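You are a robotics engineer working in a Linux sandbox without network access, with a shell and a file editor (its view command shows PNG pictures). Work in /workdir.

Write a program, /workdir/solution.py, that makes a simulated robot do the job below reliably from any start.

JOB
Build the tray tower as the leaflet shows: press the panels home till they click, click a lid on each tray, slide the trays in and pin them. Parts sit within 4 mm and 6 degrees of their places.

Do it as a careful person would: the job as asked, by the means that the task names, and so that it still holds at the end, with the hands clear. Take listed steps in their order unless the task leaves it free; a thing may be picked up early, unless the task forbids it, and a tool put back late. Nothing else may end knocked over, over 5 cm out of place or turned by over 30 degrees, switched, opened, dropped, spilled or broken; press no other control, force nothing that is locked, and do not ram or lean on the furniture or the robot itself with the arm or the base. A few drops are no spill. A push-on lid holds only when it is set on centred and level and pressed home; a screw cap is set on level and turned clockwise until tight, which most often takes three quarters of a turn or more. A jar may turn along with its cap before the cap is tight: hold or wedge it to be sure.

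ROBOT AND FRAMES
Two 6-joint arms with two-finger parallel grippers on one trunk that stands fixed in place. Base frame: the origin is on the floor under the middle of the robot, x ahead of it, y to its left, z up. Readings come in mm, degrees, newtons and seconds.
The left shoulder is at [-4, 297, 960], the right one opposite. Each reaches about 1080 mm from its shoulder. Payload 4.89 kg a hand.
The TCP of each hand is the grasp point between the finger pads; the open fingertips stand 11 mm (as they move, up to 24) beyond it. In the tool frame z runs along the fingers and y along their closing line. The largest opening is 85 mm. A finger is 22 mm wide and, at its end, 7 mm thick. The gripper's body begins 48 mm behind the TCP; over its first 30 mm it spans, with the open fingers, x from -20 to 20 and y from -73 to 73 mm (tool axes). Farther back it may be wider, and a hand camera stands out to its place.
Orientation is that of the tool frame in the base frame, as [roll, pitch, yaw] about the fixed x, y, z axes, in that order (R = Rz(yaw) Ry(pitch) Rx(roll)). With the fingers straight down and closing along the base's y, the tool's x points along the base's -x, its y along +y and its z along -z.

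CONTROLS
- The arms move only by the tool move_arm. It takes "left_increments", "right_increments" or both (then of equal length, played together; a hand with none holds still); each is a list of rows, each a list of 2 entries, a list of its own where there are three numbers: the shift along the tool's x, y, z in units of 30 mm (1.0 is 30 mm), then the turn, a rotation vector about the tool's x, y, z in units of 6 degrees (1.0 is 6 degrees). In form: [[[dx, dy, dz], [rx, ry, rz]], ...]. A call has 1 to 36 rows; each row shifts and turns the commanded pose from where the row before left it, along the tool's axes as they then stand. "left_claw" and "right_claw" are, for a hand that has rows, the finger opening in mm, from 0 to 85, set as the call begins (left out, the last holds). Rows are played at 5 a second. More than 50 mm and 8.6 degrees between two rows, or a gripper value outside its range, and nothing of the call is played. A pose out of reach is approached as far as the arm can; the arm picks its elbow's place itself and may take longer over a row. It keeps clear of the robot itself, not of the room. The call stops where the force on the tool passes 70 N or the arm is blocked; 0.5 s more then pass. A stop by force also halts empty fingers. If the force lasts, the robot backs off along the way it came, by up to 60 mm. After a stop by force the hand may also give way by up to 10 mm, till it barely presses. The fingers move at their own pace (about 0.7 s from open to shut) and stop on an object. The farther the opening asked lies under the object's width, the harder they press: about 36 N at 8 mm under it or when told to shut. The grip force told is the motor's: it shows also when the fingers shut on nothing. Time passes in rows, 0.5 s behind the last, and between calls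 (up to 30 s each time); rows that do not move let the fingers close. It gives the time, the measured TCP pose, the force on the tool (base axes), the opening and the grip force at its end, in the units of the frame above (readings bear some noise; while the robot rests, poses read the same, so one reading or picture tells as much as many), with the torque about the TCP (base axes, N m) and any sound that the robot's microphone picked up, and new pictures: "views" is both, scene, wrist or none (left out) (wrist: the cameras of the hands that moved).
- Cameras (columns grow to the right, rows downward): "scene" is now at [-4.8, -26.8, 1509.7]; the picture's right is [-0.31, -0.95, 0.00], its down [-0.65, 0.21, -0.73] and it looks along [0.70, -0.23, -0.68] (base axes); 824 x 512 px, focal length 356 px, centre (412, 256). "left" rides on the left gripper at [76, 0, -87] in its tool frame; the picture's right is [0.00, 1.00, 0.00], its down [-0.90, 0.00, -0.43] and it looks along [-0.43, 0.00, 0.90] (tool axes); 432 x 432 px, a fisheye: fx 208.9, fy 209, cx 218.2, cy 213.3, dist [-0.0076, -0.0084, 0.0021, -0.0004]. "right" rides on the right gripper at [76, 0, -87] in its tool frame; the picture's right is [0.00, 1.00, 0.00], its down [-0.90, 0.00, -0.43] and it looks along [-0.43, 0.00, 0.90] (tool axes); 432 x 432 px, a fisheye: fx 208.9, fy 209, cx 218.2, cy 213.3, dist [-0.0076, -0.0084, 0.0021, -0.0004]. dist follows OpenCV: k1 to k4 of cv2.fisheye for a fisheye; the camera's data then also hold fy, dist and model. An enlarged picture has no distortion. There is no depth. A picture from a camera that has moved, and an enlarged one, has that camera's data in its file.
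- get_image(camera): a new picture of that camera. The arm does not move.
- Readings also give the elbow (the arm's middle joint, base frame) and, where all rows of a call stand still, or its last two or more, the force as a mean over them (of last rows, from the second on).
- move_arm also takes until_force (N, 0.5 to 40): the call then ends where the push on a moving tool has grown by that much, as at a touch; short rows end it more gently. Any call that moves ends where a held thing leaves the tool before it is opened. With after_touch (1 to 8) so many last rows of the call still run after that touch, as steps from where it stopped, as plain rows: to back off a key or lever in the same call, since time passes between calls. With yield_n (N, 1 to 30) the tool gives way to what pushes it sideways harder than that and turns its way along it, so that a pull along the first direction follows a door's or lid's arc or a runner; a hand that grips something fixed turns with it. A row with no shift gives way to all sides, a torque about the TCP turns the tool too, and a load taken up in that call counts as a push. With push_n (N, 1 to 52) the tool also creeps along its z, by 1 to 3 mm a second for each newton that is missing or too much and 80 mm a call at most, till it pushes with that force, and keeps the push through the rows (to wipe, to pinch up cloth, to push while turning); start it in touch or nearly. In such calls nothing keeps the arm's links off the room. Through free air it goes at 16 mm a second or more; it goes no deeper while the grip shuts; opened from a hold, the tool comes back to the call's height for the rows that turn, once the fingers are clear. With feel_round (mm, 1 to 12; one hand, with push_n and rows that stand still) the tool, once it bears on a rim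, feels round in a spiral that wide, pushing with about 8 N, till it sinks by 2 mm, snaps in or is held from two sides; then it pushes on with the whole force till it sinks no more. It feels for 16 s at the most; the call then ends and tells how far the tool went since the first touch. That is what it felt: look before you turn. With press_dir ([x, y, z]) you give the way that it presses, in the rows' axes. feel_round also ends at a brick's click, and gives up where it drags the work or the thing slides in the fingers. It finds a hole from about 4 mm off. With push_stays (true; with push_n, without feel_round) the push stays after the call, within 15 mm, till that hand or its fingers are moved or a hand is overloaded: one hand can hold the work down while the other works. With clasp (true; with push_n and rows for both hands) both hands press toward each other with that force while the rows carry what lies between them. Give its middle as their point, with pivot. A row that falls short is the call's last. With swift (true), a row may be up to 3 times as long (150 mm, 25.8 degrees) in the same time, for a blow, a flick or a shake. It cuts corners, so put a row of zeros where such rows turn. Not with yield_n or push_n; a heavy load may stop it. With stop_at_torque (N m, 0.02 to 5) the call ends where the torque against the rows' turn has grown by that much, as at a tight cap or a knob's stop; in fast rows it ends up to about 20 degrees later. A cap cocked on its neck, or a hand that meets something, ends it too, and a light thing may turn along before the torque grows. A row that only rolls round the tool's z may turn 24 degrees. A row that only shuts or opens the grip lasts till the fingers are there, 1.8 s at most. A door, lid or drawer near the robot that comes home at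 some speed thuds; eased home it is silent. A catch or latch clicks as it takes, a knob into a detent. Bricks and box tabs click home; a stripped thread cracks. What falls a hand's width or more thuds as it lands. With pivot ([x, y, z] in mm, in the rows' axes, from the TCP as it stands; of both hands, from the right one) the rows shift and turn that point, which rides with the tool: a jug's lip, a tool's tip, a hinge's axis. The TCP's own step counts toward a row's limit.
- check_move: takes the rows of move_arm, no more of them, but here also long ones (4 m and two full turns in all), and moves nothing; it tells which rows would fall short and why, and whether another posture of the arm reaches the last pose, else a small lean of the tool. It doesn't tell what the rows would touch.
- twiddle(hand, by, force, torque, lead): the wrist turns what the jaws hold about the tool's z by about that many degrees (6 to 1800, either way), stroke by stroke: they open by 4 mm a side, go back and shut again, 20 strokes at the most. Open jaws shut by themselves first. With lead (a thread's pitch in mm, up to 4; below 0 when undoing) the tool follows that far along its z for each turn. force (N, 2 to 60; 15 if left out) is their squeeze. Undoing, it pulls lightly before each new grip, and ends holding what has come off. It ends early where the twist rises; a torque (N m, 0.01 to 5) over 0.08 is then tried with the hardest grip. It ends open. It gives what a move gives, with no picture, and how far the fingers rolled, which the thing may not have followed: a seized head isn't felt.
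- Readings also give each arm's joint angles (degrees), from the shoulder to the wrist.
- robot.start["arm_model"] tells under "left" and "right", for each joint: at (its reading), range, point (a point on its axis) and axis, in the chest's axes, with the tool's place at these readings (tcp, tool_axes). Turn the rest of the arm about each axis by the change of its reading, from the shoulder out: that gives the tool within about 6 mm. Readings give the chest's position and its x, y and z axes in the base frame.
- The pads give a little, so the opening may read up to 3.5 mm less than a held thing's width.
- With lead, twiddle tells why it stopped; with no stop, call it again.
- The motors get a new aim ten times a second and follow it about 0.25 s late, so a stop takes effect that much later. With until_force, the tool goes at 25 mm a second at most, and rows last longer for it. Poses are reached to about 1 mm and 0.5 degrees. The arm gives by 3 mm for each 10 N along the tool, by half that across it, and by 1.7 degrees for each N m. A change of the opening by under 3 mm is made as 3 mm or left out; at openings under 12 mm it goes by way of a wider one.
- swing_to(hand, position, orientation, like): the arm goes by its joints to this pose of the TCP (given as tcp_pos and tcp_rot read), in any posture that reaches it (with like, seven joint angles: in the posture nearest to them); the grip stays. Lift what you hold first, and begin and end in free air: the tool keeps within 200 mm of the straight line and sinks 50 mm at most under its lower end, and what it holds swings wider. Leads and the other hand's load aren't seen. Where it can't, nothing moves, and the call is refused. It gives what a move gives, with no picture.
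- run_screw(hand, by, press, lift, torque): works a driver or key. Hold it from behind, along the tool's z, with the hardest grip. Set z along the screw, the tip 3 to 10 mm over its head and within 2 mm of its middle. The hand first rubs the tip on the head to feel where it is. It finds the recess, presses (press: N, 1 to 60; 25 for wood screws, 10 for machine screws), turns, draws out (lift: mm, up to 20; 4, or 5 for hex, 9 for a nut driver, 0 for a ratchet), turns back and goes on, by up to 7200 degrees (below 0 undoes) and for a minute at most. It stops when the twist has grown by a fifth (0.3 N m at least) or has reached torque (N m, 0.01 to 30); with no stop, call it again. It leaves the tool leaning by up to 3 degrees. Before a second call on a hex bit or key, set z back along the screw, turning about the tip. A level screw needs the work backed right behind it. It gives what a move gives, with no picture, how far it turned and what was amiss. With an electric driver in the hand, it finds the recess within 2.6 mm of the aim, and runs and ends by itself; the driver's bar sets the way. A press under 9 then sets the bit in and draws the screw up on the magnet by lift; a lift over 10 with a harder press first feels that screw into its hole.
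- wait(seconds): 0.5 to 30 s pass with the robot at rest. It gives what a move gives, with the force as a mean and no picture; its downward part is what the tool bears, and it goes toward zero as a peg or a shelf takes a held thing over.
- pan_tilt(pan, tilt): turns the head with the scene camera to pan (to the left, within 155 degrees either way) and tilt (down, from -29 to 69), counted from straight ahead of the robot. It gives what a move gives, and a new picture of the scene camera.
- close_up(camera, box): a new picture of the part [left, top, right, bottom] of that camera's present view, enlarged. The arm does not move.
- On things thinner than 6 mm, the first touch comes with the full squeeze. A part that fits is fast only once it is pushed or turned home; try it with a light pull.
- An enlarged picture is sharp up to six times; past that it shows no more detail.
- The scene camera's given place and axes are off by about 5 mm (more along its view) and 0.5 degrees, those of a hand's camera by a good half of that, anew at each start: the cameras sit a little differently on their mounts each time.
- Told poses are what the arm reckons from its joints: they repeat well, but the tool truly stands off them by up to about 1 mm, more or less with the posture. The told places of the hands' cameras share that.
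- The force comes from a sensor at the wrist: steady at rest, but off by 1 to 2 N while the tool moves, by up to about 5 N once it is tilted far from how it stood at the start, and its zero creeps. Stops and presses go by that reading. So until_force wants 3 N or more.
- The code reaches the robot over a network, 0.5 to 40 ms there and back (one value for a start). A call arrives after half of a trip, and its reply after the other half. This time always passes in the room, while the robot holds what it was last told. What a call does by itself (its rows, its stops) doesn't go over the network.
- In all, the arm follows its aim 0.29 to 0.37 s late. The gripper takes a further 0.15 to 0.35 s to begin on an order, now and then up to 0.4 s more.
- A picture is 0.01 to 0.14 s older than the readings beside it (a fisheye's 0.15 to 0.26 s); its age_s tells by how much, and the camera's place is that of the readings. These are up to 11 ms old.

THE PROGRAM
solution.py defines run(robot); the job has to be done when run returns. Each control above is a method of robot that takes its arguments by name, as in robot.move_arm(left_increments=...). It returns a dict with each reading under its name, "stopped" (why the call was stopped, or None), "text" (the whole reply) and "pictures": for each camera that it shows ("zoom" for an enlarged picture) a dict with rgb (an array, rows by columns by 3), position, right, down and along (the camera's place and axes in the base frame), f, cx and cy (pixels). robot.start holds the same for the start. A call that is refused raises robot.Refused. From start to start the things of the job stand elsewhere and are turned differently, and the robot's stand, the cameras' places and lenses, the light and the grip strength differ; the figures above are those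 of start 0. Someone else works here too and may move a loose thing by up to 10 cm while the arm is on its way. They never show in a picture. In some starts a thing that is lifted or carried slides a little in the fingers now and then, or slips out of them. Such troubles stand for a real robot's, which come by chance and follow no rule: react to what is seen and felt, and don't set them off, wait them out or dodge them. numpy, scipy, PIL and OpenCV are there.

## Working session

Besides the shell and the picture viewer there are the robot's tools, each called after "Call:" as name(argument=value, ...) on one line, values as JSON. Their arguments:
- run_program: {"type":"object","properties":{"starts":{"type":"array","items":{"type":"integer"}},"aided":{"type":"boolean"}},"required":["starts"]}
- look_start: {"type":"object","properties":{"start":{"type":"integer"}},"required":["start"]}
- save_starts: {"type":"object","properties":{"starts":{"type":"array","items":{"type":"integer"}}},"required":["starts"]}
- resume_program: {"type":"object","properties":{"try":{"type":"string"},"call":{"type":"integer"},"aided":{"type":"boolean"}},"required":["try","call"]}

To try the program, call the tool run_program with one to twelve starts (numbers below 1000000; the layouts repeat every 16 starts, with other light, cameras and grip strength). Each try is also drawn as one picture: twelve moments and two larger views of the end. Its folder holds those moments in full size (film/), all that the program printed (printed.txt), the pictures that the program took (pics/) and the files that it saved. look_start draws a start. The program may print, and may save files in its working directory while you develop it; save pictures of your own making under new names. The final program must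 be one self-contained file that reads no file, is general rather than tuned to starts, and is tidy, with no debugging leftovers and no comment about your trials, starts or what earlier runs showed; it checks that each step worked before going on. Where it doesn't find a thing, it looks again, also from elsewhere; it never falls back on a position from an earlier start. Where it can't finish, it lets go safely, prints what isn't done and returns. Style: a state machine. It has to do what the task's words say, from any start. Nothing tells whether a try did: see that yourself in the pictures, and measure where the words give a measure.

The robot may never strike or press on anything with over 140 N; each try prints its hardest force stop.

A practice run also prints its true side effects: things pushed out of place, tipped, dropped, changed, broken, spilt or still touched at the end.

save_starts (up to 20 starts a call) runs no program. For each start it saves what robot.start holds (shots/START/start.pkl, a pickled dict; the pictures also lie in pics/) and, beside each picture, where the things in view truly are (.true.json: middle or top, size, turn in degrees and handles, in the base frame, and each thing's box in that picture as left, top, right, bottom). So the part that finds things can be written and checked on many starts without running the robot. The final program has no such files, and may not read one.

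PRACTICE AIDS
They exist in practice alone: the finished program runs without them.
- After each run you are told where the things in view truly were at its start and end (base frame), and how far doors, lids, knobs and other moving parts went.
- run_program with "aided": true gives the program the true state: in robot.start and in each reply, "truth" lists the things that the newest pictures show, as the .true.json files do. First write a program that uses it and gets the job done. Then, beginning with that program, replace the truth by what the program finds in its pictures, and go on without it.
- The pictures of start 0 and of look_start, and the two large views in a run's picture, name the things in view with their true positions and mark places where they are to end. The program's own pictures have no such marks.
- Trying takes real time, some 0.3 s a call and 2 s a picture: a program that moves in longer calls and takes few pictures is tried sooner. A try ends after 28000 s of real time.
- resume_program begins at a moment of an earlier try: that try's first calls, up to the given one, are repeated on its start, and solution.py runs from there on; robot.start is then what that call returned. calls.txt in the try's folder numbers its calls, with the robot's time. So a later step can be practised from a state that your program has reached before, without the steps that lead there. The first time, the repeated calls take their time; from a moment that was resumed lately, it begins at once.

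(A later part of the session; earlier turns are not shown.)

```bash
cd /workdir && cat src/h_eyes.py
```

```text
# ---------------------------------------------------------------- keeping track of things

SURE = 0.6           # the share of a part's edges that has to show where it is expected
EXACT = 1.5          # the doubt that a close look leaves at the most
HAND_DOUBT = 6.0
SCENE_DOUBT = 20.0
OVERVIEWS = [(yaw, pitch, distance) for distance in (340, 420) for pitch in (10, 25, 40, 55)
             for yaw in (0, 35, -35, 80, -80)]
SIDES = ((0, 15), (80, 28), (-80, 28), (0, 42), (40, 20), (-40, 20), (120, 15), (-120, 15))
FLIPS = (EYE, turn("x", 180), turn("y", 180), turn("z", 180))
TRAY_VIEWS = list(itertools.product((0, 40, -40, 90, -90), (0, 12, 25), (195, 250)))
FRONT_VIEWS = list(itertools.product((0, 25, -25, 60, -60), (18, 30, 42), (300, 350, 400)))


class Sight(Enum):
    THERE = auto()
    DOUBTFUL = auto()
    GONE = auto()
    HIDDEN = auto()


def verdict(fit, least=20):
    if fit.silhouette < least:
        return Sight.HIDDEN
    return Sight.THERE if fit.match > SURE else Sight.DOUBTFUL if fit.match > 0.42 else Sight.GONE


def above_table(shape, place):
    """The pose, raised if need be so that the shape does not reach into the table."""
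    return shift(z=max(0.0, TABLE_HEIGHT - apply(place, shape.points)[:, 2].min())) @ place


def nearest_home(holder, part, place):
    """The pose of a part in its holder that is turned the most like the place."""
    return min(holder_seats(holder, part.kind), key=lambda seat: difference(seat.place(), place)[1]).offset


class Eyes:
    """Finds the things with the three cameras and keeps their places up to date."""

    def __init__(self, link, room, parts, hands):
        self.link, self.room, self.parts, self.hands = link, room, parts, hands
        self.base = parts["base"]
        self.scene_lens = Picture(link.robot.start["pictures"]["scene"])
        self.looks = Counter()   # by hand and spot

    def scene_picture(self, data, grow=8.0):
        """A picture of the head's camera, in which the arms, grown by so many mm, hide what is behind them."""
        boxes = [box.placed(hand.place, 8) for hand in self.hands for box in gripper_boxes(hand.gap)]
        balls = np.vstack([hand.arm.solve(hand.place)[2] + (0, 0, 0, grow) for hand in self.hands])
        return Picture(data, EYE, boxes, balls)

    def work_area(self):
        """Points that span the part of the table that the arms can reach."""
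        return apply(self.room.table.place, list(itertools.product(
            np.linspace(0, 560, 8), np.linspace(0, TABLE_SIZE[1], 10), (0, 130))))

    def find_table(self):
        """Finds the table and with it the wall, with all cameras at once: the arms may hide its edges from one."""
        self.scene_lens = scene = self.scene_picture(self.link.picture("scene", None, None), grow=30)
        views, ahead = [hand.picture() for hand in self.hands], scene.frame[:3, 2]
        place, score = find_table([scene] + views, np.degrees(np.arctan2(ahead[1], ahead[0])) + 15)
        debug("table", score)
        if score < 0.85:
            raise Setback("the table is not in view")
        fit = Fit(self.room.table.members(), place, scene, (16, 16, 4, 0.2, 0.2, 2), more_pictures=views)
        self.room.table.put(levelled(fit.place))
        self.room.table.doubt = SCENE_DOUBT

    def scan_scene(self):
        leaflet = apply(self.room.table.place, [(640, 250, 280), (640, 750, 280)])
        data = self.link.picture("scene", self.scene_lens, np.vstack([self.work_area(), leaflet]))
        for thing in self.room.missing():
            self.find(thing, self.scene_picture(data), SCENE_DOUBT)

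    def find(self, thing, picture, doubt):
        """Looks all over the table for a thing that should stand on it."""
        if thing.kind in HOLDERS or (thing.kind in LOOSE and thing.losses > 1):
            return
        finder = Finder(picture, self.room.table.place, self.room.boxes(thing.family(), 2))
        place = finder.find(thing.members(), thing.last, swing=35 if thing.kind == "leaflet" else 180)
        debug("find", thing.name, None if place is None else (place[:2, 3], heading(place)))
        if place is not None:
            thing.put(place)
            thing.doubt, thing.fallen = doubt, False

    def fit(self, thing, place, picture, play):
        """Fits a thing near the place; the bare base and the top also the other way round."""
        blockers = self.room.boxes(thing.family(), 1)
        fit = Fit(thing.members(), place, picture, play, blockers, shift(*thing.middle) if thing.fallen else None)
        if thing.kind in NEARLY_SYMMETRIC and not thing.children and not thing.fallen:
            turned = Fit(thing.members(), fit.place @ NEARLY_SYMMETRIC[thing.kind], picture, play, blockers)
            if turned.count > 100 and turned.agreement > fit.agreement + 0.08:
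                return turned
        return fit

    def locate(self, thing, picture, reach=10.0, refine=True, least=20):
        """Measures a thing near where it should stand. Keeps a result that is clearly new or, to refine, exact."""
        reach += thing.doubt
        place = thing.place if thing.fallen else levelled(thing.place)
        fit = self.fit(thing, place, picture, (reach, reach, 1.5, 0.1, 0.1, 2 + reach / 3))
        if thing.fallen:
            near = self.fit(thing, place, picture, (2.5, 2.5, 2.5, 1, 1, 1))
            fit = near if near.match > fit.match - 0.05 else fit
        debug("locate", thing.name, to_twist(inv(thing.place) @ fit.place)[[0, 1, 2, 5]], fit.quality, fit.agreement, fit.silhouette, fit.spread[[0, 1, 5]], fit=fit)
        doubt = 3 * fit.spread[:2].max()
        distance, angle = difference(thing.place, fit.place)
        moved = distance > doubt + thing.doubt + (2.5 if refine else 7) or angle > 90
        if verdict(fit) is Sight.THERE and (moved or (refine and doubt < max(thing.doubt, EXACT))):
            thing.put(above_table(thing.shape, fit.place) if thing.fallen else fit.place)
            thing.doubt = doubt if doubt > EXACT else 0.0
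        return verdict(fit, least)

    def check_holder(self, holder, picture, wanted=None):
        """Notes which parts have left the rack or the block, or have fallen back in. The wanted one has to show."""
        bare = Fit([(holder.shape, EYE)], holder.place, picture, (10, 10, 1.5, 0.1, 0.1, 5),
                   self.room.boxes([holder], 1))
        strays = [part for part in self.room.missing() if HOLDERS.get(part.kind) == holder.kind]
        for part in holder.children + strays if verdict(bare) is Sight.THERE else ():
            home = nearest_home(holder, part, part.place if part.known else part.last)
            upright, leaning = (Fit([(SHAPES[part.kind], EYE)], bare.place @ home, picture, play,
                                    self.room.boxes([part], 1))
                                for play in ((1, 1, 1, 0.2, 0.2, 1), (1.5, 1.5, 1, 1.5, 4, 1)))
            fit = leaning if leaning.match > upright.match + 0.15 else upright
            debug("holder" if part.known else "rehome", part.name, upright.match, leaning.match, fit.silhouette, to_twist(inv(bare.place @ home) @ fit.place), fit=fit)
            needed, least = (SURE, 20) if part is wanted else (0.3, 60)
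            if not part.known:
                if fit.match > 0.8 and fit.silhouette > 50:
                    part.put(home, holder)
                    part.fallen, part.doubt = False, 0.0
            elif fit.match < needed and fit.silhouette >= least:
                part.go_missing()
            elif part is wanted:
                part.put(home if fit is upright else inv(bare.place) @ fit.place, holder)

    def see_load(self, hand, picture, droop=8):
        """Measures how the held thing sits in the fingers. It counts as having slid only where that shows clearly.

        droop is the angle by which it may have swung down under its own weight.
        """
        load, pads = hand.load, hand.place @ shift(*hand.pinch)
        down = -pads[2, :3] * (1, 0, 1)
        blockers = self.room.boxes(load.family(), 1)
        searches = [(0.92, (0, 5))] if load.fallen else [(0.92, (0, 5, 10, -5, -10)), (0.75, (15, 20, 25))]
        stiffness = 0.003 if load.fallen else 0.02
        tilts = np.copysign(1, np.cross(apply(inv(pads), load.middle), down)[1]) * np.arange(-8, droop + 1, 4)

        def attempt(drop, tilt, play):
            start = pads @ shift(*(drop * down)) @ turn("y", tilt) @ inv(pads) @ load.place
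            return Fit(load.members(), start, picture, play, blockers, hand.place)

        def clearness(fit):
            return 0.6 * fit.telling + 0.4 * fit.agreement

        def mark(fit):
            twist = to_twist(inv(pads) @ fit.place @ inv(load.place) @ pads)
            drop = twist[:3] @ down
            way = max(drop, -1.5 * drop) + 2.5 * np.linalg.norm(twist[:3] - drop * down)
            return (clearness(fit) - 0.012 * way - stiffness * abs(twist[4]) - 0.02 * (fit is not firm)
                    - 0.3 * (fit.count < firm.count / 3))

        fit = firm = attempt(0, 0, (1.5, 0.7, 1.5, 0.4, 1, 0.4))
        for enough, drops in searches:
            if clearness(fit) < enough:
                fit = max([fit] + [attempt(drop, tilt, (2, 0.7, 3, 0.4, 2.5, 0.4)) for drop in drops for tilt in tilts],
                          key=mark)
        debug("load", load.name, "firm" if fit is firm else "slid", to_twist(inv(hand.place) @ fit.place @ inv(load.offset)), clearness(firm), clearness(fit), fit.agreement, fit.count, fit=fit, held=(hand.place, load.offset))
        if fit.count < 20:
            return Sight.HIDDEN
        if fit.agreement < 0.45:
            return Sight.DOUBTFUL
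        load.put(inv(hand.place) @ fit.place, hand)
        return Sight.THERE

    def see_tray(self, tray, picture):
        """Measures how far a tray has gone into the tower."""
        fit = Fit(tray.members(), tray.place, picture, (1, 14, 0.5, 0.1, 0.3, 1), self.room.boxes(tray.family(), 0.5))
        debug("tray", tray.name, to_twist(inv(tray.place) @ fit.place), fit.quality, fit.agreement, fit.count, fit.spread[:3], fit=fit)
        if fit.count > 20 and fit.agreement > 0.5:
            tray.put(tray.offset @ shift(y=to_twist(inv(tray.place) @ fit.place)[1]), tray.parent)

    def tower_picture(self, hand):
        """A picture of the tower from above its front, where nothing in the hand hides it."""
        if not hand.face(apply(self.base.place, (0, -50, 30)), FRONT_VIEWS, heading(self.base.place) + 90):
            raise Setback(f"the {hand.name} camera gets no view of the tower's front")
        return hand.picture(apply(self.base.place, self.base.wire()))

    def tray_picture(self, hand, tray, bearing):
        """A picture of a tray from where the lid in the hand does not hide it, or None."""
        if hand.face(tray.middle, TRAY_VIEWS, bearing, CAMERA_TILT):
            return hand.picture(apply(tray.place, tray.wire()))
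        return None

    def tower_gives_way(self, hand):
        """Whether the tower shows farther back than it stood, as when a tray pushes it along."""
        base = self.base
        picture, blockers = hand.picture(apply(base.place, base.wire())), self.room.boxes(base.family(), 1)
        stays, gone = (Fit(base.members(), base.place @ shift(y=back), picture, (1.5, play, 0.5, 0.1, 0.1, 1.5),
                           blockers) for back, play in ((0, 2.5), (25, 4)))
        debug("midway", "base", to_twist(inv(base.place) @ stays.place), stays.match, stays.count, to_twist(inv(base.place) @ gone.place)[1], gone.match, gone.count, fit=stays)
        return gone.match > stays.match + 0.12 and gone.count > 50

    def look_over(self, hand, point):
        """Checks all that the hand's camera shows round a point, from a new side each time; finds what is missing."""
        spot = hand.name, round(point[0] / 120), round(point[1] / 120)
        first = 3 * self.looks[spot] % len(OVERVIEWS)
        self.looks[spot] += 1
        if not hand.face(np.r_[point[:2], TABLE_HEIGHT], OVERVIEWS[first:] + OVERVIEWS[:first]):
            return
        picture = hand.picture()
        if hand.calibrated:
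            self.check_holders(picture)
            strays = any(thing.kind in HOLDERS for thing in self.room.missing())   # they may lie on anything
            for thing in self.room.standing() + [self.room.table]:
                if thing.kind in ("leaflet", "table"):
                    if thing.doubt:
                        self.locate(thing, picture, 0)
                elif picture.scale(thing.place[:3, 3]) > 0.38:
                    if self.locate(thing, picture, refine=not thing.fallen, least=45) is Sight.GONE and not strays:
                        thing.go_missing()
        for thing in self.room.missing():
            self.find(thing, picture, HAND_DOUBT)

    def check_holders(self, picture):
        for holder in (self.parts["rack"], self.parts["block"]):
            if holder.known and holder.doubt <= HAND_DOUBT and picture.scale(holder.place[:3, 3]) > 0.38:
                self.check_holder(holder, picture)

    def circle(self, hand, point, distances):
        """Takes the hand's camera round a point, and yields at each view that it gets to."""
        for yaw, pitch in SIDES:
            if hand.face(point, [(yaw, pitch + more, distance) for distance in distances for more in (0, 12, -12)]):
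                yield

    def fit_anyhow(self, thing, places, pictures, play):
        """The best fit of a fallen thing near the places, any way round but if in doubt as it was; or None."""
        blockers, body = self.room.boxes(thing.family()), thing.shape.boxes[0].frame
        plates = Boxes(self.room.boxes(thing.family() + [other for other in self.room.things
                                                        if other.kind not in ("base", "top", "lid")]))
        twins = [other.middle for other in self.room.things
                 if other.kind == thing.kind and other is not thing and other.known]
        starts = [place @ body @ flip @ inv(body) for place in places for flip in FLIPS]
        fits = [Fit(thing.members(), start, pictures[0], [play] * 6, blockers, start @ body, pictures[1:])
                for start in starts if thing.kind not in PANELS or slant(start) < 150]
        debug("anyhow", thing.name, sorted([(round(fit.agreement, 2), fit.count, i) for i, fit in enumerate(fits)], key=lambda t: -t[1] * (t[0] - .5))[:5])

        def gap(fit, points):
            return Boxes(blockers).clearance(apply(fit.place, points)[None])[0]

        def possible(fit):
            """A pose sunk into another part has only borrowed that one's edges. Panels and pin do go into the base."""
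            sunk = plates.clearance(apply(shift(z=2) @ fit.place, thing.wire())[:, None]) < -1.5
            return (gap(fit, [thing.shape.middle]) > 0 and (thing.kind in HOLDERS or sunk.mean() < 0.05)
                    and all(np.linalg.norm(twin - apply(fit.place, thing.shape.middle)) > 13 for twin in twins))

        def mark(fit):
            afloat = min(apply(fit.place, thing.wire())[:, 2].min() - TABLE_HEIGHT, gap(fit, thing.wire()))
            turned = difference(thing.last, fit.place)[1]
            return fit.count * (fit.agreement - 0.5 - 0.0003 * turned - 0.022 * np.clip(afloat - 1, 0, 8))

        return max((fit for fit in fits if fit.count > 60 and possible(fit)), key=mark, default=None)

    def likely_places(self, thing, pictures):
        """Where a fallen thing may be: where its colours show, under where it was, in its holder or in the tower."""
        leaflet = self.parts["leaflet"]
        swarm = (PinSwarm if thing.kind == "pin" else Swarm)(
            thing.members(), pictures, self.room.table.place, self.room.boxes([leaflet], 3),
            leaflet.boxes(10) if leaflet.known else [])
        drops = np.arange(0, thing.last[2, 3] - TABLE_HEIGHT + 12, 14)
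        places = swarm.poses(4) + [shift(z=-drop) @ thing.last for drop in drops]
        for host, seats in ((self.parts.get(HOLDERS.get(thing.kind)), IN_HOLDER), (self.base, IN_TOWER)):
            if thing.kind in seats and host.known:
                places.append(host.place @ seats[thing.kind])
        return places

    def hunt(self, hand, point):
        """Looks round a point for parts that have gone missing and may lie anyhow, even on each other."""
        views = self.circle(hand, np.r_[point[:2], TABLE_HEIGHT], (330, 400))
        pictures = [hand.picture() for _ in itertools.islice(views, 3)]
        for picture in pictures:
            self.check_holders(picture)
        strays = self.room.strays()
        for thing in strays + strays[:-1] if len(pictures) > 1 else ():
            if not thing.known:
                thing.fallen = True
                fit = self.fit_anyhow(thing, self.likely_places(thing, pictures), pictures, 7)
                debug("hunt", thing.name, fit and (fit.agreement, fit.count, apply(fit.place, thing.shape.middle), slant(fit.place)), fit=fit)
                if fit and fit.agreement > 0.55:
                    thing.put(fit.place)
                    self.examine(hand, thing)

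    def examine(self, hand, thing):
        """Measures a fallen thing in close views from several sides; it is missing again if they do not bear it out."""
        thing.doubt = HAND_DOUBT
        pictures = [hand.picture(apply(thing.place, thing.wire()))
                    for _ in itertools.islice(self.circle(hand, thing.middle, (230, 300, 380, 460)), 3)]
        fit = self.fit_anyhow(thing, [thing.place], pictures, 5) if pictures else None
        debug("examine", thing.name, len(pictures), fit and (fit.agreement, fit.count, apply(fit.place, thing.shape.middle), slant(fit.place)), fit=fit, held=fit and (fit.place, EYE))
        if fit is None or fit.agreement < 0.65:
            thing.put(None)
            return
        place, thing.doubt = above_table(thing.shape, fit.place), 0.0
        if thing.kind == "pin":   # it is round: its x is taken to point up
            place = place @ turn("z", np.degrees(np.arctan2(place[2, 1], place[2, 0])))
        thing.put(place)
        if slant(place) < 6:
            self.note_landing(thing)

    def note_landing(self, thing):
        """Notes whether a thing that has landed upright stands on the table, in its holder or in the tower."""
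        place, holder = thing.place, self.parts.get(HOLDERS.get(thing.kind))
        if not holder and abs(place[2, 3] - TABLE_HEIGHT) < 2.5 and slant(place) < 4:
            thing.put(levelled(place))
            thing.fallen = False
        elif holder and holder.known and difference(holder.place @ IN_HOLDER[thing.kind], place)[0] < 5:
            thing.put(nearest_home(holder, thing, place), holder)
            thing.fallen = False
        elif thing.kind in TRAYS + ("pin",) and self.base.known:
            x, y, z = apply(inv(self.base.place @ IN_TOWER[thing.kind]), place[:3, 3])
            if max(abs(x), abs(z), y) < 5 and y > (-5 if thing.kind == "pin" else TRAY_ENTRY + 30):
                thing.put(IN_TOWER[thing.kind] @ shift(y=y), self.base)
                thing.fallen, thing.fitted = False, thing.kind == "pin"

    def calibrate(self, hand):
        """Works out how the hand's camera sits on its mount, from views of the base from all sides."""
        base, sights = self.base, []
        middle = apply(base.place, (0, 0, BASE_HEIGHT))
        for _ in self.circle(hand, middle, (250, 320, 400)):
            picture = hand.picture(apply(base.place, base.wire()))
            sight, play = unit(middle - picture.eye), (base.doubt + 8, base.doubt + 8, 5, 1, 1, 5)
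            fit = max((self.fit(base, shift(*(depth * sight)) @ base.place, picture, play) for depth in (0, 7, -7)),
                      key=lambda fit: fit.match)
            debug("cal", fit.quality, fit.agreement, fit.count, fit=fit)
            if verdict(fit) is Sight.THERE and fit.match > 0.8:
                if difference(base.place, fit.place)[1] > 90:
                    sights = []
                sights.append((picture.told, inv(picture.told) @ fit.place @ shift(z=BASE_HEIGHT)))
                base.put(levelled(fit.place))
                base.doubt = HAND_DOUBT
            if len(sights) == 5:
                break
        if len(sights) < 3:
            if hand.other.calibrated:
                hand.usable = False
            else:
                base.go_missing()
            raise Setback(f"the {hand.name} camera has too few views of the base")

        def misfit(values):
            seen = base.place @ flat(*values[6:]) @ shift(z=BASE_HEIGHT)
            misses = [to_twist(inv(seen) @ camera @ from_twist(values[:6]) @ sight) / (0.3, 0.3, 0.3, 0.15, 0.15, 0.1)
                      for camera, sight in sights]
            return np.r_[np.ravel(misses), values[:6] / (3, 3, 3, 0.3, 0.3, 0.3), values[8]]

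        solution = least_squares(misfit, np.zeros(10))
        debug("calibrated", hand.name, solution.x, np.abs(solution.fun).max())
        if np.abs(solution.fun).max() > 6:
            raise Setback(f"the {hand.name} camera's views of the base do not agree")
        hand.correction, hand.calibrated = from_twist(solution.x[:6]), True
        base.put(base.place @ flat(*solution.x[6:]))
        base.doubt = 0.0
```

```bash
cd /workdir && cat src/i_builder.py
```

```text
# ---------------------------------------------------------------- the state machine

STEPS = PANELS + ("top",) + TRAYS + ("pin",)
HARDEST_PRESS = 56.0
MOST_LAG = 5.0    # how far the tool may stay behind its aim, beyond what the force on it accounts for
MOST_TRIES = 24   # moves and setbacks for one step of the leaflet
MOST_MISSES = 3   # failed tries at a seat, before the thing is put down and taken anew
PROBES = ((0, 0), (1.3, 0), (-1.3, 0), (0, 1.1), (0, -1.1), (2.6, 0), (-2.6, 0), (0, 2.2), (0, -2.2), (4, 0), (-4, 0))


def make_parts():
    """All things, in the order in which they are best looked for."""
    parts = {name: Thing(name) for name in ("rack", "block") + TRAYS + ("leaflet", "base", "top") + PANELS + ("pin",)}
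    parts.update({f"lid {number}": Thing(f"lid {number}", "lid") for number in range(1, len(TRAYS) + 1)})
    for name, offset in IN_HOLDER.items():
        parts[name].put(offset, parts[HOLDERS[name]])
    return parts


class Builder:
    """Each state is a method that does one step, checks it and returns the next state, or raises a Setback."""

    def __init__(self, robot):
        self.link = Link(robot)
        self.parts = make_parts()
        self.room = Room(list(self.parts.values()))
        self.hands = [Hand(name, self.link, self.room) for name in HANDS]
        for hand, other in zip(self.hands, reversed(self.hands)):
            hand.other = other
        self.eyes = Eyes(self.link, self.room, self.parts, self.hands)
        self.planner = Planner(self.room, self.parts, self.hands)
        self.hand = None       # the one at work; the other rests
        self.move = None
        self.retreat = None    # where the hand backs off to if the present step fails
        self.focus = None      # where the present step takes place
        self.misses = 0        # failed tries at the seat with the present hold
        self.tries = Counter()

    def run(self):
        state = State.SURVEY
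        while state is not State.DONE:
            try:
                debug("--", state.name, self.link.reading["clock"])
                state = getattr(self, state.name.lower())()
            except Exception as setback:   # whatever went wrong, the hand has to let go safely and get clear
                print(f"{state.name.lower()}: {setback}")
                debug(*([] if isinstance(setback, Setback) else ["CRASH", __import__("traceback").format_exc()]))
                if isinstance(setback, NoWay):
                    self.room.bumps.clear()
                state = self.after_setback(state)
        undone = [name for name in STEPS if not self.parts[name].fitted]
        print("Not done: " + ", ".join(undone) if undone else "The tray tower is built and pinned.")

    def step(self):
        """The part that the leaflet asks for next."""
        return next((name for name in STEPS if not self.parts[name].fitted), None)

    def after_setback(self, state):
        task = "finish" if state is State.FINISH else "survey" if state is State.SURVEY else self.step()
        self.tries[task] += 1
        if task == "finish":
            return State.FINISH if self.tries[task] < 3 else State.DONE
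        if task == "survey":
            return State.SURVEY if self.tries[task] < 5 else State.DONE
        return State.RECOVER if self.tries[task] < MOST_TRIES else State.FINISH

    # ---- helpers

    def lost(self):
        return [thing.name for thing in self.room.missing() if thing.kind != "leaflet"]

    def look_round(self, point):
        self.eyes.look_over(self.hand, point)
        if self.hand.calibrated and self.room.strays():
            self.eyes.hunt(self.hand, point)
            self.eyes.look_over(self.hand, point)

    def choose_rest(self, hand):
        """Parks the hand where it hides the least of the table from the head."""
        table, area = self.room.table.place, self.eyes.work_area()
        side = np.sign(hand.foot[1])
        view = copy.copy(self.eyes.scene_lens)

        def hiding(tool):
            view.boxes, view.balls = [], hand.balls(tool)
            return view.hidden(area).mean() - 0.0002 * side * apply(inv(table), tool[:3, 3])[1]

        rests = [flat(*hand.foot[:2], height, heading(table) + side * swing) @ shift(x=out) @ pointing(0)
                 for swing in range(-40, 70, 8) for out, height in ((380, 1180), (320, 1130))]
        for tool in sorted(rests, key=hiding):
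            if self.room.margin(hand, [tool], OPEN) > 12:
                with suppress(NoWay):
                    hand.travel(tool)
                    return tool
        return hand.aim

    def park(self, hand):
        if difference(hand.aim, hand.rest)[0] > 10:
            hand.travel(hand.rest)

    def take_up(self, hand):
        """Makes this the hand at work."""
        self.park(hand.other)
        self.hand = self.planner.favourite = hand
        if not hand.calibrated:
            self.eyes.calibrate(hand)

    def tool_at(self, off=(0, 0, 0)):
        """The tool pose that puts the held thing this far from its seat."""
        return self.move.seat.place(off) @ inv(self.move.thing.offset)

    def gone_in(self):
        """How far the held thing is from its seat, along the seat's axes."""
        seat = self.move.seat
        return (self.move.thing.place[:3, 3] - seat.place()[:3, 3]) @ seat.frame[:3, :3]

    def holding(self):
        grasp, gap = self.move.grasp, self.hand.gap
        least = max(1.2, grasp.width - 5)
        return min(least, 8) < gap < grasp.opening - 3 if grasp.askew else least < gap < grasp.width + 3

    def check_hold(self):
        if not self.holding():
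            raise Setback(f"the {self.move.thing.name} is not held as it should be")

    def confirm(self, thing, picture, refine=True):
        """Makes sure that the place of a thing is known exactly."""
        if self.eyes.locate(thing, picture, refine=refine) in (Sight.GONE, Sight.DOUBTFUL):
            self.focus = thing.place[:3, 3]
            thing.go_missing()
            raise Setback(f"the {thing.name} is not where it was")
        if thing.doubt > 2 * EXACT:
            raise Setback(f"the {thing.name} does not show well")

    def look_down_at(self, thing):
        """Measures a thing from just over it, together with what it stands in or on."""
        root = thing.root
        picture = self.hand.picture(apply(root.place, root.wire()))
        if root.kind in HOLDERS.values():
            self.eyes.check_holder(root, picture, thing)
        if not thing.known:
            raise Setback(f"the {thing.name} does not stand in its holder")
        self.confirm(root, picture)

    def look_at_seat(self, refine):
        """Measures the held thing and what it is to go on, in one picture."""
        thing, seat, hand, _ = self.move
        self.check_hold()
        host = seat.parent and seat.parent.root
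        picture = hand.picture(np.vstack([apply(each.place, each.wire()) for each in (thing, host) if each]))
        if self.eyes.see_load(hand, picture) in (Sight.GONE, Sight.DOUBTFUL) and seat.action is not State.LAY:
            raise self.miss("does not sit in the fingers as it should")
        if host and seat.action is not State.SLIDE:
            self.confirm(host, picture, refine)

    def miss(self, what):
        self.misses += 1
        return Setback(f"the {self.move.thing.name} {what}")

    def probes(self):
        """Shifts round the seat, first along the way in which the fingers hold the thing least surely."""
        ways = unit(self.hand.aim[:3, :2].T * (1, 1, 0)) @ self.move.seat.frame[:3, :3]
        return np.array(PROBES) @ ways

    def sink(self, way, unloaded):
        """Takes the held thing down by one short step, and makes sure that nothing else holds the arm up."""
        hand, clicks = self.hand, self.link.clicks
        stopped = hand.slide_by((0, 0, -way), 1.5)
        self.check_hold()
        lag = difference(hand.aim, hand.place)[0] - 0.5 * np.linalg.norm(hand.force - unloaded)
        debug("lag", lag)
        if (stopped or lag > MOST_LAG) and self.link.clicks == clicks:
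            self.misses = MOST_MISSES
            raise Setback(f"the {hand.name} arm is held up as it lowers the {self.move.thing.name}")

    def lower(self, depth, step):
        """Lowers the held thing to this height over its seat. Tells whether something bore it before."""
        unloaded = self.hand.force
        while self.gone_in()[2] > depth:
            self.sink(np.clip(self.gone_in()[2] + 0.5, step, 4.5), unloaded)
            debug("down", self.gone_in(), self.hand.force - unloaded)
            if (self.hand.force - unloaded)[2] > 2.5:
                return self.gone_in()[2] > depth
        return False

    def enter(self):
        """Brings the held thing past the rim of its seat, or else to where it has sunk the deepest."""
        thing, seat, hand, _ = self.move
        over, heights, clicks = seat.lead_in[-1][2] - 2, [], self.link.clicks
        for probe in self.probes():
            hand.settle(self.tool_at(probe + (0, 0, over)), thing.offset[:3, 3])
            if not self.lower(max(over - 8, over / 2), 2) or self.link.clicks > clicks:
                return
            heights.append((self.gone_in()[2] + 0.2 * np.linalg.norm(probe), tuple(probe)))
            hand.slide_by((0, 0, over - self.gone_in()[2] + 1), 3)
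        hand.settle(self.tool_at(np.add(min(heights)[1], (0, 0, over))), thing.offset[:3, 3])

    def set_down(self):
        """Lowers the held thing until something bears it. Tells whether that is its seat."""
        return self.lower(-18, 1.5) and self.gone_in()[2] < (6 if self.move.seat.parent else 12)

    # ---- states

    def survey(self):
        """Finds the table, takes the arms out of the head's view and looks for all things."""
        tries = self.tries["survey"]
        if tries:
            pan, tilt = self.link.robot.start["head pan, tilt"]
            self.link.call("pan_tilt", pan=pan + (12, -12, 25, -25)[tries - 1], tilt=tilt)
        self.eyes.find_table()
        rests = [self.choose_rest(hand) for hand in self.hands]   # the left one first: it is the farther from the wall
        self.eyes.scan_scene()
        for hand, rest in zip(self.hands, rests):
            hand.rests_at(rest)
        middle = apply(self.room.table.place, (200, 330, 0))
        self.hand = self.planner.favourite = min(self.hands, key=lambda hand: np.linalg.norm(hand.foot - middle))
        return State.SEARCH

    def search(self):
        """Looks for what is missing from ever new places, then measures what only the head has seen."""
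        if not self.hand.usable:
            self.take_up(self.hand.other)
        hand = self.hand
        if self.focus is not None:
            self.look_round(self.focus)
        if self.lost():
            if not hand.load:
                with suppress(NoWay):
                    self.park(hand)
            self.eyes.scan_scene()
        for spot in itertools.product((170, 380), (400, 180, 650), [0]):
            if self.lost():
                self.look_round(apply(self.room.table.place, spot))
        if self.parts["base"].known:
            self.take_up(hand)
        for thing in self.room.standing():
            if thing.known and thing.doubt > HAND_DOUBT and not hand.load:
                self.eyes.look_over(hand, thing.place[:3, 3])
        if self.lost() and not self.room.fallen():
            for thing in self.room.missing():   # the next search starts afresh
                thing.losses = min(thing.losses, 1)
            raise Setback("cannot find: " + ", ".join(self.lost()))
        return State.PLAN

    def plan(self):
        """Chooses the next move; with a thing in hand, whether to go on with it or to put it away."""
        if self.hand.load:
            thing, seat, hand, grasp = self.move
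            grasp = grasp._replace(tool=inv(thing.offset))
            if self.misses >= MOST_MISSES or self.planner.seat_margin(hand, thing, grasp, seat) < LEASTS[-1] - 1:
                self.planner.note_failure(self.move)
                self.move = self.move._replace(seat=self.planner.put_away(self.move) or seat)
                self.misses = 0
            return State.CARRY
        if self.lost() and not self.room.fallen():
            return State.SEARCH
        self.tries[self.step()] += 1
        if self.step() is None or self.tries[self.step()] > MOST_TRIES:
            return State.FINISH
        move = self.planner.next_move(self.step())
        if move is None:
            raise Setback(f"no hand gets at the {self.step()} part")
        debug("move", move.thing.name, move.seat.parent and move.seat.parent.name, move.hand.name, move.grasp[1:],
              self.planner.pick_margin(move.hand, move.thing, move.grasp), self.planner.seat_margin(move.hand, move.thing, move.grasp, move.seat))
        self.take_up(move.hand)
        self.move, self.misses = move, 0
        return State.PICK

    def pick(self):
        """Looks at the thing from just over it, takes it and lifts it."""
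        thing, _, hand, grasp = self.move
        expected = thing.place
        self.focus = expected[:3, 3]
        self.planner.note_failure(self.move)
        if in_tower(thing):
            self.confirm(thing.root, self.eyes.tower_picture(hand))
        hand.travel(shift(*approach(thing, grasp)) @ thing.place @ grasp.tool, grasp.opening)
        if not in_tower(thing):
            self.look_down_at(thing)
        distance, angle = difference(expected, thing.place)
        if distance > 25 or angle > 15:
            self.planner.forget_failure(self.move)
            return State.PLAN
        if self.planner.pick_margin(hand, thing, grasp) < LEASTS[-1] - 1:
            return State.PLAN
        tool, way_in, way_out = thing.place @ grasp.tool, approach(thing, grasp), lift(thing)
        self.retreat = shift(*way_in) @ tool
        hand.play(line(hand.aim, self.retreat, 10) + line(self.retreat, shift(*0.64 * way_in) @ tool, 10), still=0)
        if hand.play(line(hand.aim, tool, 5), until_force=8):
            raise Setback(f"the fingers meet something on their way down to the {thing.name}")
        hand.settle(tool, (0, 0, 0))
        hand.play([], gap=0, free=False)
        debug("grip", hand.gap, hand.force)
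        self.check_hold()
        x, _, z, _, tilt, _ = to_twist(inv(tool) @ hand.place)
        thing.put(inv(grasp.tool @ from_twist(np.array([x, 0, z, 0, tilt, 0]))), hand)
        hand.load, hand.pinch, thing.losses, self.retreat = thing, grasp.pinch, 0, None
        if hand.slide_by(way_out, 8):
            raise Setback(f"the {thing.name} does not come up")
        debug("lift", hand.gap, hand.force)
        self.check_hold()
        self.planner.forget_failure(self.move)
        return State.CARRY

    def carry(self):
        """Brings the thing up to its seat, looking at both on the way."""
        thing, seat, hand, grasp = self.move
        self.focus = seat.place()[:3, 3]
        if thing.fallen:
            hand.rise(160)
            self.check_hold()
            thing.fallen = thing.kind not in PANELS or grasp.width > PANEL_THICKNESS or grasp.askew
        if thing.fallen:
            self.eyes.see_load(hand, hand.picture(), droop=48)
        picture = None
        if seat.action is State.SLIDE:
            picture = self.eyes.tower_picture(hand)
        elif seat.parent and seat.parent.kind in TRAYS:
            picture = self.eyes.tray_picture(hand, seat.parent, heading(self.tool_at()) + 180)
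        if picture:
            self.confirm(seat.parent, picture)
        hand.travel(self.tool_at(seat.lead_in[0]))
        self.look_at_seat(refine=not picture)
        for off in seat.lead_in[1:]:
            self.retreat = self.tool_at(seat.lead_in[0])
            if hand.play(line(hand.aim, self.retreat, 10) + line(self.retreat, self.tool_at(off), 8)):
                raise Setback(f"the {thing.name} does not get to its seat")
            self.look_at_seat(refine=False)
        return seat.action

    def press(self):
        """Sets the thing into its seat and presses, step by step, until it clicks."""
        thing, _, hand, _ = self.move
        clicks, unloaded, touch = self.link.clicks, hand.force, None
        self.enter()
        while self.link.clicks == clicks:
            height, push = self.gone_in()[2], np.linalg.norm(hand.force - unloaded)
            debug("press", self.gone_in(), hand.force - unloaded, hand.gap)
            if touch is None and push > 10:
                touch = height
            slid = touch is not None and height < touch - 4
            if slid or push > (HARDEST_PRESS if height < 8 else 25) or height < -18:
                if slid:
                    thing.put(inv(hand.place) @ shift(z=touch - 1 - height) @ thing.place, hand)
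                if thing.kind == "back" and self.gone_in()[2] < 4:   # its faces look alike; only one way round clicks
                    thing.put(thing.offset @ turn("z", 180), hand)
                raise self.miss("slides in the fingers as it is pressed" if slid else "does not click home")
            self.sink(np.clip(height - 2, 3, 5), unloaded)
        debug("home", self.gone_in(), hand.force - unloaded)
        return State.RELEASE

    def slide(self):
        """Slides the tray along its rails until it meets the back."""
        thing, seat, hand, _ = self.move
        base = seat.parent
        hand.settle(self.tool_at(seat.lead_in[-1]), apply(thing.offset, (0, 44, 0)))
        self.retreat = self.tool_at((0, TRAY_ENTRY - 12, 4))
        for along, height in ((TRAY_ENTRY + 20, 7), (TRAY_ENTRY + 36, 2.5), (2.5, 1.5)):
            stopped = hand.slide_by(base.place[:3, :3] @ ((0, along, height) - self.gone_in()), 5, until_force=7)
            debug("slide", self.gone_in(), hand.force @ base.place[:3, :3], stopped)
            self.check_hold()
            if (stopped and self.gone_in()[1] < -2) or (along == TRAY_ENTRY + 36 and self.eyes.tower_gives_way(hand)):
                raise self.miss("tray catches in the tower")
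        if not self.set_down():
            raise self.miss("tray does not come to lie on its rails")
        return State.RELEASE

    def thread(self):
        """Lowers the pin through the handles, feeling round where it catches."""
        thing, seat, hand, _ = self.move
        hand.settle(self.tool_at((0, 0, 130)), thing.offset[:3, 3])
        self.retreat = self.tool_at(seat.lead_in[0])
        for probe in self.probes():
            if probe.any():
                hand.play(line(hand.aim, self.tool_at(probe + (0, 0, self.gone_in()[2] + 4)), 2), free=False)
            hand.slide_by((0, 0, -self.gone_in()[2] - 3), 4, until_force=6)
            debug("thread", self.gone_in(), hand.force)
            self.check_hold()
            if self.gone_in()[2] < 3:
                return State.RELEASE
        raise self.miss("does not go through the handles")

    def lay(self):
        """Lowers the thing until the table or its holder bears it."""
        thing, seat, hand, grasp = self.move
        self.retreat = self.tool_at(seat.lead_in[0])
        if seat.parent:
            self.enter()
        else:
            hand.settle(self.tool_at((0, 0, 20)), thing.offset[:3, 3])
        if not self.set_down() and grasp.tipped is None:
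            if not seat.parent:   # it may hang lower in the fingers than the pictures tell
                thing.put(inv(hand.place) @ shift(z=-self.gone_in()[2]) @ thing.place, hand)
            self.misses = MOST_MISSES
            raise Setback(f"the {thing.name} does not come to rest where it is put down")
        return State.RELEASE

    def release(self):
        """Eases off, opens and draws the hand clear."""
        thing, seat, hand, grasp = self.move
        hand.play(line(hand.aim, hand.place, 5), free=False)
        hand.play([], gap=hand.gap + 10, free=False)
        thing.fallen = seat.parent is None and thing.kind in HOLDERS
        thing.put(seat.offset if seat.parent else thing.place if thing.fallen else levelled(thing.place), seat.parent)
        hand.load, self.retreat = None, None
        hand.play(line(hand.aim, seat.way_out(hand.aim, grasp), 10))
        return State.CHECK

    def check(self):
        """Looks whether the thing has stayed where it was let go."""
        thing, seat, hand, grasp = self.move
        if grasp.tipped is not None:   # it has toppled from its edge and has to be found anew
            thing.go_missing()
            return State.RECOVER
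        if seat.action is State.SLIDE:
            picture = self.eyes.tower_picture(hand)
            self.confirm(thing.root, picture)
            self.eyes.see_tray(thing, picture)
            if thing.offset[1, 3] < seat.offset[1, 3] - 2:
                raise Setback(f"the {thing.name} tray stands out of the tower")
            thing.fitted = True
        elif thing.fallen:
            thing.last = thing.place
            self.eyes.examine(hand, thing)
        else:
            thing.fitted = seat.parent is self.parts["base"]
            self.look_down_at(thing)
        return State.PLAN

    def recover(self):
        """Backs the hand off and takes stock of what it holds."""
        hand, retreat = self.hand, self.retreat
        self.retreat = None
        if hand.load and not self.holding():
            self.focus = hand.load.place[:3, 3]
            hand.load.go_missing()
            hand.load = None
        if self.move and not hand.load:
            hand.play([], gap=max(self.move.grasp.opening, hand.gap + 8), free=False)
        if retreat is not None:
            hand.play(line(hand.aim, retreat, 8))
        if hand.load and 0 < self.misses < MOST_MISSES and not self.room.missing():
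            return State.PLAN
        hand.rise(200)
        return State.SEARCH

    def finish(self):
        """Puts down what the hand may still hold, and takes the hands clear."""
        hand = self.hand
        if self.retreat is not None:
            self.recover()
        if hand.load:
            for thing in self.room.missing():   # the hand keeps well clear of where they were seen last
                thing.put(thing.last)
                thing.doubt = SCENE_DOUBT
            seat = self.planner.put_away(self.move)
            if seat is None:
                raise Setback(f"there is no place to put the {hand.load.name} down")
            self.move = self.move._replace(seat=seat)
            self.carry()
            self.lay()
            self.release()
        self.park(hand)
        return State.DONE


def run(robot):
    Builder(robot).run()
```

```bash
cd /workdir && cat src/b_parts.py; ls runs/055_start404 | head -20; ls runs/055_start404 | wc -l; cat dev/drop.py dev/drop4.py
```

```text
# ---------------------------------------------------------------- the parts

UP = AXES[2]
TINTS = {  # weights on the contrasts in R, G and B that tell a part from what lies round it; the stronger set counts
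    "white": [(0.0, 0.3, 0.7)], "wood": [(0.5, 0.6, -0.1)], "black": [(-0.4, -0.3, -0.3)],
    "grey": [(-2.0, 0.0, 2.0), (-0.2, -0.2, -0.2)], "steel": [(0.0, 0.3, 0.7), (-0.4, -0.3, -0.3)],
    "teal": [(-1.0, 0.7, 0.3)], "purple": [(0.3, -1.2, 0.9)], "green": [(-0.8, 1.1, -0.3)],
    "yellow": [(0.5, 0.5, -1.0)], "red": [(1.0, -0.7, -0.3)], "blue": [(-0.8, 0.0, 0.8)],
    "brown": [(2.0, 0.0, -2.0), (-0.4, -0.3, -0.3)],
}


class Shape:
    """A part's solid boxes, and points on those of its edges that show in pictures."""

    def __init__(self):
        self.boxes = []
        self.coloured = []
        self.rows = []

    def solid(self, box, tint=None):
        self.boxes.append(box)
        if tint:
            self.coloured.append((box, tint))

    def point(self, place, tangent, face_a, face_b, tint, outline_only=False, bulge=0.0):
        self.rows.append(np.r_[place, unit(tangent), face_a, face_b, TINTS[tint][0], TINTS[tint][-1],
                               outline_only, bulge])

    def edge(self, start, end, face_a, face_b, tint, outline_only=False, bulge=0.0, spacing=2.5):
        start, end = np.array(start, float), np.array(end, float)
        count = max(2, int(np.linalg.norm(end - start) / spacing))
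        for share in (np.arange(count) + 0.5) / count:
            self.point(start + share * (end - start), end - start, face_a, face_b, tint, outline_only, bulge)

    def rectangle(self, xs, ys, z, tint, trim=0.7, face=UP, sense=1, **options):
        """The rim of a level face; sense -1 makes it the rim of a hole."""
        for side in (0, 1):
            out = (2 * side - 1) * sense
            self.edge((xs[side], ys[0] + trim, z), (xs[side], ys[1] - trim, z), face, (out, 0, 0), tint, **options)
            self.edge((xs[0] + trim, ys[side], z), (xs[1] - trim, ys[side], z), face, (0, out, 0), tint, **options)

    def block(self, xs, ys, zs, tint, radius=0.0, outline_only=False):
        """A solid box whose upright corners may be rounded."""
        self.solid(Box(xs, ys, zs), tint)
        self.rectangle(xs, ys, zs[1], tint, radius + 0.7, outline_only=outline_only)
        if tint != "wood":   # shaded wood looks like the table
            self.rectangle(xs, ys, zs[0], tint, radius + 0.7, face=-UP, outline_only=True)
        if not radius:
            for i, j in itertools.product((0, 1), repeat=2):
                self.edge((xs[i], ys[j], zs[0] + 0.7), (xs[i], ys[j], zs[1] - 0.7),
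                          (2 * i - 1, 0, 0), (0, 2 * j - 1, 0), tint, outline_only)

    def circle(self, centre, radius, tint, face=UP, sense=1, painted=False, count=16, **options):
        for angle in np.linspace(0, 2 * np.pi, count, endpoint=False):
            out = np.array([np.cos(angle), np.sin(angle), 0])
            side = 0.01 * out - face if painted else sense * out
            self.point(np.array(centre) + radius * out, np.cross(UP, out), face, side, tint, **options)

    def rod(self, radius, zs, tint, spacing):
        """An upright cylinder. Its outline lies wherever its side turns away from the camera."""
        self.solid(Box(around(0, 0.7 * radius), around(0, 0.7 * radius), zs), tint)
        for bulge in (radius, -radius):
            self.edge((0, 0, zs[0] + 2), (0, 0, zs[1] - 2), UP, UP, tint, bulge=bulge, spacing=spacing)

    def done(self):
        table = np.array(self.rows)
        self.points, self.tangents, self.face_a, self.face_b = np.split(table[:, :12], 4, axis=1)
        self.tints = table[:, 12:18].reshape(-1, 2, 3)
        self.outline_only, self.bulge = table[:, 18] > 0, table[:, 19]
        self.wire = np.vstack([box.wire(max(12, box.half.max() / 10)) for box in self.boxes])
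        self.middle = (self.wire.min(axis=0) + self.wire.max(axis=0)) / 2
        return self


def around(middle, half):
    return middle - half, middle + half


BASE_HEIGHT = 18.0
PANEL_HEIGHT = 132.0     # between the shoulders
PANEL_THICKNESS = 6.0
FOOT_TAB = 11.5
HEAD_TAB = 7.5
PANEL_X = 31.0
PIN_Y = -52.0
TRAY_HOLE_Y = -62.5
TRAY_HEIGHT = 14.0
LID_LIP = 3.8
LID_PLATE = 6.0
LID_HEIGHT = 14.5
TOP_PLATE = 8.0
TOP_HEIGHT = 28.0
RAILS = (4.0, 36.0, 68.0, 100.0)   # their upper faces, over the base
PIN_LENGTH = 140.0
PIN_HEAD = 16.0
TABLE_HEIGHT = 740.0
TABLE_SIZE = (790.0, 833.0)   # front to back, wall to left edge


def base_shape():
    """Origin under its middle; the trays enter from -y, the purple side stands at +x."""
    shape = Shape()
    shape.block((-60, 60), (-80, 80), (0, BASE_HEIGHT), "white", radius=10)
    for xs, ys in ((around(0, 20.4), around(58.5, 3.4)), (around(PANEL_X, 3.4), around(10, 30.4)),
                   (around(-PANEL_X, 3.4), around(-15, 12.4)), (around(-PANEL_X, 3.4), around(35, 12.4))):
        shape.rectangle(xs, ys, BASE_HEIGHT - 0.8, "white", sense=-1)
    shape.circle((47, 10, BASE_HEIGHT), 5, "purple", painted=True)
    shape.circle((-47, 10, BASE_HEIGHT), 5, "teal", painted=True)
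    return shape.done()


def panel_shape(half_width, tint, tabs, rail_side, fallen=False):
    """Origin in the middle of the lower shoulder; x runs through the panel. A fallen one shows its tabs and rails."""
    shape = Shape()
    shape.block((-3, 3), (-half_width, half_width), (0, PANEL_HEIGHT), tint, outline_only=fallen)
    for ys, root, tip in [((-15, 15), PANEL_HEIGHT, PANEL_HEIGHT + HEAD_TAB)] + [(ys, 0, -FOOT_TAB) for ys in tabs]:
        taper = tip - 2.5 * np.sign(tip)
        if fallen:
            shape.block((-3, 3), ys, sorted((root, taper)), tint, outline_only=True)
            shape.block((-1, 1), (ys[0] + 2, ys[1] - 2), sorted((taper, tip)), tint, outline_only=True)
        else:
            shape.solid(Box((-3, 3), ys, (root, tip)))
    for side in () if fallen else (1, -1):   # a held panel is seen edge on: only the edges across it tell how it sits
        for y, z, half, face in ((half_width, 0, 2.2, -UP), (half_width, PANEL_HEIGHT, 2.2, UP),
                                 (15, PANEL_HEIGHT, 2, UP), (13, PANEL_HEIGHT + HEAD_TAB, 0.6, UP)):
            shape.edge((-half, side * y, z), (half, side * y, z), face, (0, side, 0), tint, spacing=half / 4)
    for rail in RAILS if rail_side else ():
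        shape.block(sorted((3 * rail_side, 8 * rail_side)), (-half_width, half_width), (rail - 4, rail), tint,
                    outline_only=True)
        for z, face in ((rail, UP), (rail - 4, -UP)) if fallen else ():
            shape.edge((8 * rail_side, 4 - half_width, z), (8 * rail_side, half_width - 4, z), face, face, tint,
                       spacing=5)
    return shape.done()


def top_shape():
    """Origin on its underside, midway between the side slots."""
    shape = Shape()
    shape.block((-41.7, 41.7), (-44.8, 53.8), (0, TOP_PLATE), "white", radius=4)
    for xs, ys in ((around(0, 15.4), around(48.5, 3.4)), (around(PANEL_X, 3.4), around(0, 15.4)),
                   (around(-PANEL_X, 3.4), around(0, 15.4))):
        shape.rectangle(xs, ys, TOP_PLATE, "white", sense=-1)
        shape.rectangle(xs, ys, 0, "white", face=-UP, sense=-1)
    shape.solid(Box((-7, 7), (-22, 22), (TOP_PLATE, TOP_HEIGHT)))
    return shape.done()


def tray_shape(tint):
    """Origin under the middle of its body; the handle points to -y."""
    shape = Shape()
    shape.block((-27, 27), (-44, 44), (0, TRAY_HEIGHT), tint, radius=4, outline_only=True)
    shape.block((-13, 13), (-74, -44), (0, TRAY_HEIGHT), tint, outline_only=True)
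    shape.edge((-12, -74, TRAY_HEIGHT), (12, -74, TRAY_HEIGHT), UP, (0, -1, 0), tint)
    shape.circle((0, TRAY_HOLE_Y, TRAY_HEIGHT - 2), 4.5, tint, sense=-1)
    return shape.done()


def lid_shape():
    """Origin under its middle."""
    shape = Shape()
    shape.block((-27, 27), (-44, 44), (LID_LIP, LID_PLATE), "white", radius=4, outline_only=True)
    shape.solid(Box((-24, 24), (-41, 41), (0, LID_LIP)))
    shape.solid(Box((-6, 6), (-18, 18), (LID_PLATE, LID_HEIGHT)))
    for end in (1, -1):   # what shows of it between the fingers that hold its tray
        for y, half in ((44, 11), (18, 4)):
            shape.edge((-half, end * y, LID_PLATE), (half, end * y, LID_PLATE), UP, (0, end, 0), "white",
                       spacing=half / 3)
    return shape.done()


def rack_shape():
    shape = Shape()
    shape.block((-110, 110), (-55, 55), (0, 18), "wood", radius=6)
    return shape.done()


def pin_block_shape():
    shape = Shape()
    shape.block((-30, 30), (-30, 30), (0, 45), "wood", radius=5)
    return shape.done()


def pin_shape():
    """Origin at its tip."""
    shape = Shape()
    shape.rod(3, (0, PIN_LENGTH - PIN_HEAD), "steel", spacing=5)
    shape.rod(9, (PIN_LENGTH - PIN_HEAD, PIN_LENGTH), "black", spacing=1.5)
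    shape.circle((0, 0, 0.5), 2.5, "steel", face=-UP, count=32, outline_only=True)
    shape.circle((0, 0, PIN_LENGTH - PIN_HEAD), 9, "black", face=-UP, count=24, outline_only=True)
    shape.circle((0, 0, PIN_LENGTH - 1), 8.5, "black", count=24, outline_only=True)
    return shape.done()


def leaflet_shape():
    """Origin in the middle of its foot; it leans back toward +x."""
    shape = Shape()
    board = turn("y", -60.5)
    shape.solid(Box((0, 301), (-210, 210), (-6, 0), board))
    shape.coloured += [(Box((4, 40), (-210, 210), (0, 2)), "white"), (Box((-30, -4), (-210, 210), (0, 2)), "brown"),
                       (Box((-4, 24), (-290, -226), (0, 2)), "brown")]
    shape.solid(Box((0, 160), (-210, 210), (0, 4)))
    corners = apply(board, [(0, -210, 0), (301, -210, 0), (301, 210, 0), (0, 210, 0)])
    for start, end in zip(corners, np.roll(corners, -1, axis=0)):
        out = unit(np.cross(end - start, board[:3, 2]))
        shape.edge(start, end, board[:3, 2], 0.01 * out - board[:3, 2], "white", spacing=8)
    return shape.done()


def table_shape():
    """Origin on its top, at the front corner by the wall; x runs to the back, y to the left."""
    shape = Shape()
    depth, width = TABLE_SIZE
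    shape.solid(Box((0, depth), (0, width), (-25, -1)))
    shape.edge((0, 0, 0), (depth, 0, 0), UP, (0, -0.01, -1), "brown", spacing=8)
    shape.edge((0, width, 0), (depth, width, 0), UP, (0, 0.01, -1), "brown", spacing=8)
    shape.edge((0, 0, 0), (0, width, 0), UP, (-0.01, 0, -1), "white", spacing=8)
    return shape.done()


TRAYS = ("green", "yellow", "red", "blue")   # from the bottom up, as in the leaflet
PANEL_BUILDS = {"back": (34, "grey", [(-20, 20)], 0), "purple": (45, "purple", [(-30, 30)], -1),
                "teal": (45, "teal", [(-37, -13), (13, 37)], 1)}
PANELS = tuple(PANEL_BUILDS)
SHAPES = {
    "base": base_shape(), "top": top_shape(), "lid": lid_shape(), "rack": rack_shape(),
    "block": pin_block_shape(), "pin": pin_shape(), "leaflet": leaflet_shape(), "table": table_shape(),
    **{kind: panel_shape(*build) for kind, build in PANEL_BUILDS.items()},
    **{colour: tray_shape(colour) for colour in TRAYS},
}
FALLEN_SHAPES = SHAPES | {kind: panel_shape(*build, fallen=True) for kind, build in PANEL_BUILDS.items()}
NEARLY_SYMMETRIC = {"top": shift(y=9) @ turn("z", 180), "base": turn("z", 180)}
LOOSE = PANELS + TRAYS + ("top", "lid", "pin")
HOLDERS = {**dict.fromkeys(PANELS, "rack"), "pin": "block"}
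IN_HOLDER = {"back": flat(0, 0, 18, 90), "purple": shift(85, 0, 18), "teal": shift(-85, 0, 18), "pin": shift(z=5)}
ON_TRAY = shift(z=TRAY_HEIGHT - LID_LIP)
IN_TOWER = {
    "back": flat(0, 58.5, BASE_HEIGHT, 90),
    "purple": flat(PANEL_X, 10, BASE_HEIGHT, 0),
    "teal": flat(-PANEL_X, 10, BASE_HEIGHT, 0),
    "top": shift(0, 10, BASE_HEIGHT + PANEL_HEIGHT),
    "pin": shift(0, PIN_Y, BASE_HEIGHT + RAILS[-1] + TRAY_HEIGHT + PIN_HEAD - PIN_LENGTH),
    **{colour: shift(0, PIN_Y - TRAY_HOLE_Y, BASE_HEIGHT + rail) for colour, rail in zip(TRAYS, RAILS)},
}
calls.txt
f001.pkl
f002.pkl
f003.pkl
f004.pkl
f005.pkl
f006.pkl
f007.pkl
f008.pkl
f010.pkl
f011.pkl
f012.pkl
f013.pkl
f014.pkl
f015.pkl
f017.pkl
f018.pkl
f019.pkl
f020.pkl
f021.pkl
65


# dev: induced drops.  DROPS: name -> list of path lengths (mm) after which the thing is let go
DROPS = {}
_play = Hand.play
def _dplay(self, path, gap=None, still=1, free=True, **o):
    path = list(path)
    if self.load is not getattr(self, '_held', None):
        self._held, self._way = self.load, 0.0
        key = self.load and (self.load.name if self.load.name in DROPS else self.load.kind)
        self._limit = DROPS[key].pop(0) if DROPS.get(key) else None
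    if self.load and self._limit is not None and gap is None:
        last = self.aim
        for i, tool in enumerate(path):
            self._way += np.linalg.norm(tool[:3, 3] - last[:3, 3]); last = tool
            if self._way > self._limit:
                if i > 1: _play(self, path[:i - 1], still=0, free=False)
                w = self.gap
                _play(self, path[max(i - 1, 0):i + 3], gap=w + 5, still=2)
                _play(self, [], gap=0)
                _log('   DROP', self.load.name, self._limit, self.place[:3, 3])
                self._limit = None
                return 'the held thing left the tool (induced)'
    return _play(self, path, gap, still, free, **o)
Hand.play = _dplay


# dev: panels and pin only, each dropped once (the pin goes into the bare base)
STEPS = PANELS + ("top", "pin")
def run(robot):
    rng = np.random.default_rng(int(robot.start['pictures']['scene']['rgb'].sum()) % 100000)
    for name in PANELS:
        DROPS[name] = [rng.choice([rng.uniform(35, 55), rng.uniform(55, 110), rng.uniform(110, 250)])]
    DROPS['pin'] = [rng.uniform(45, 200)]
    _log(DROPS)
    Builder(robot).run()
```

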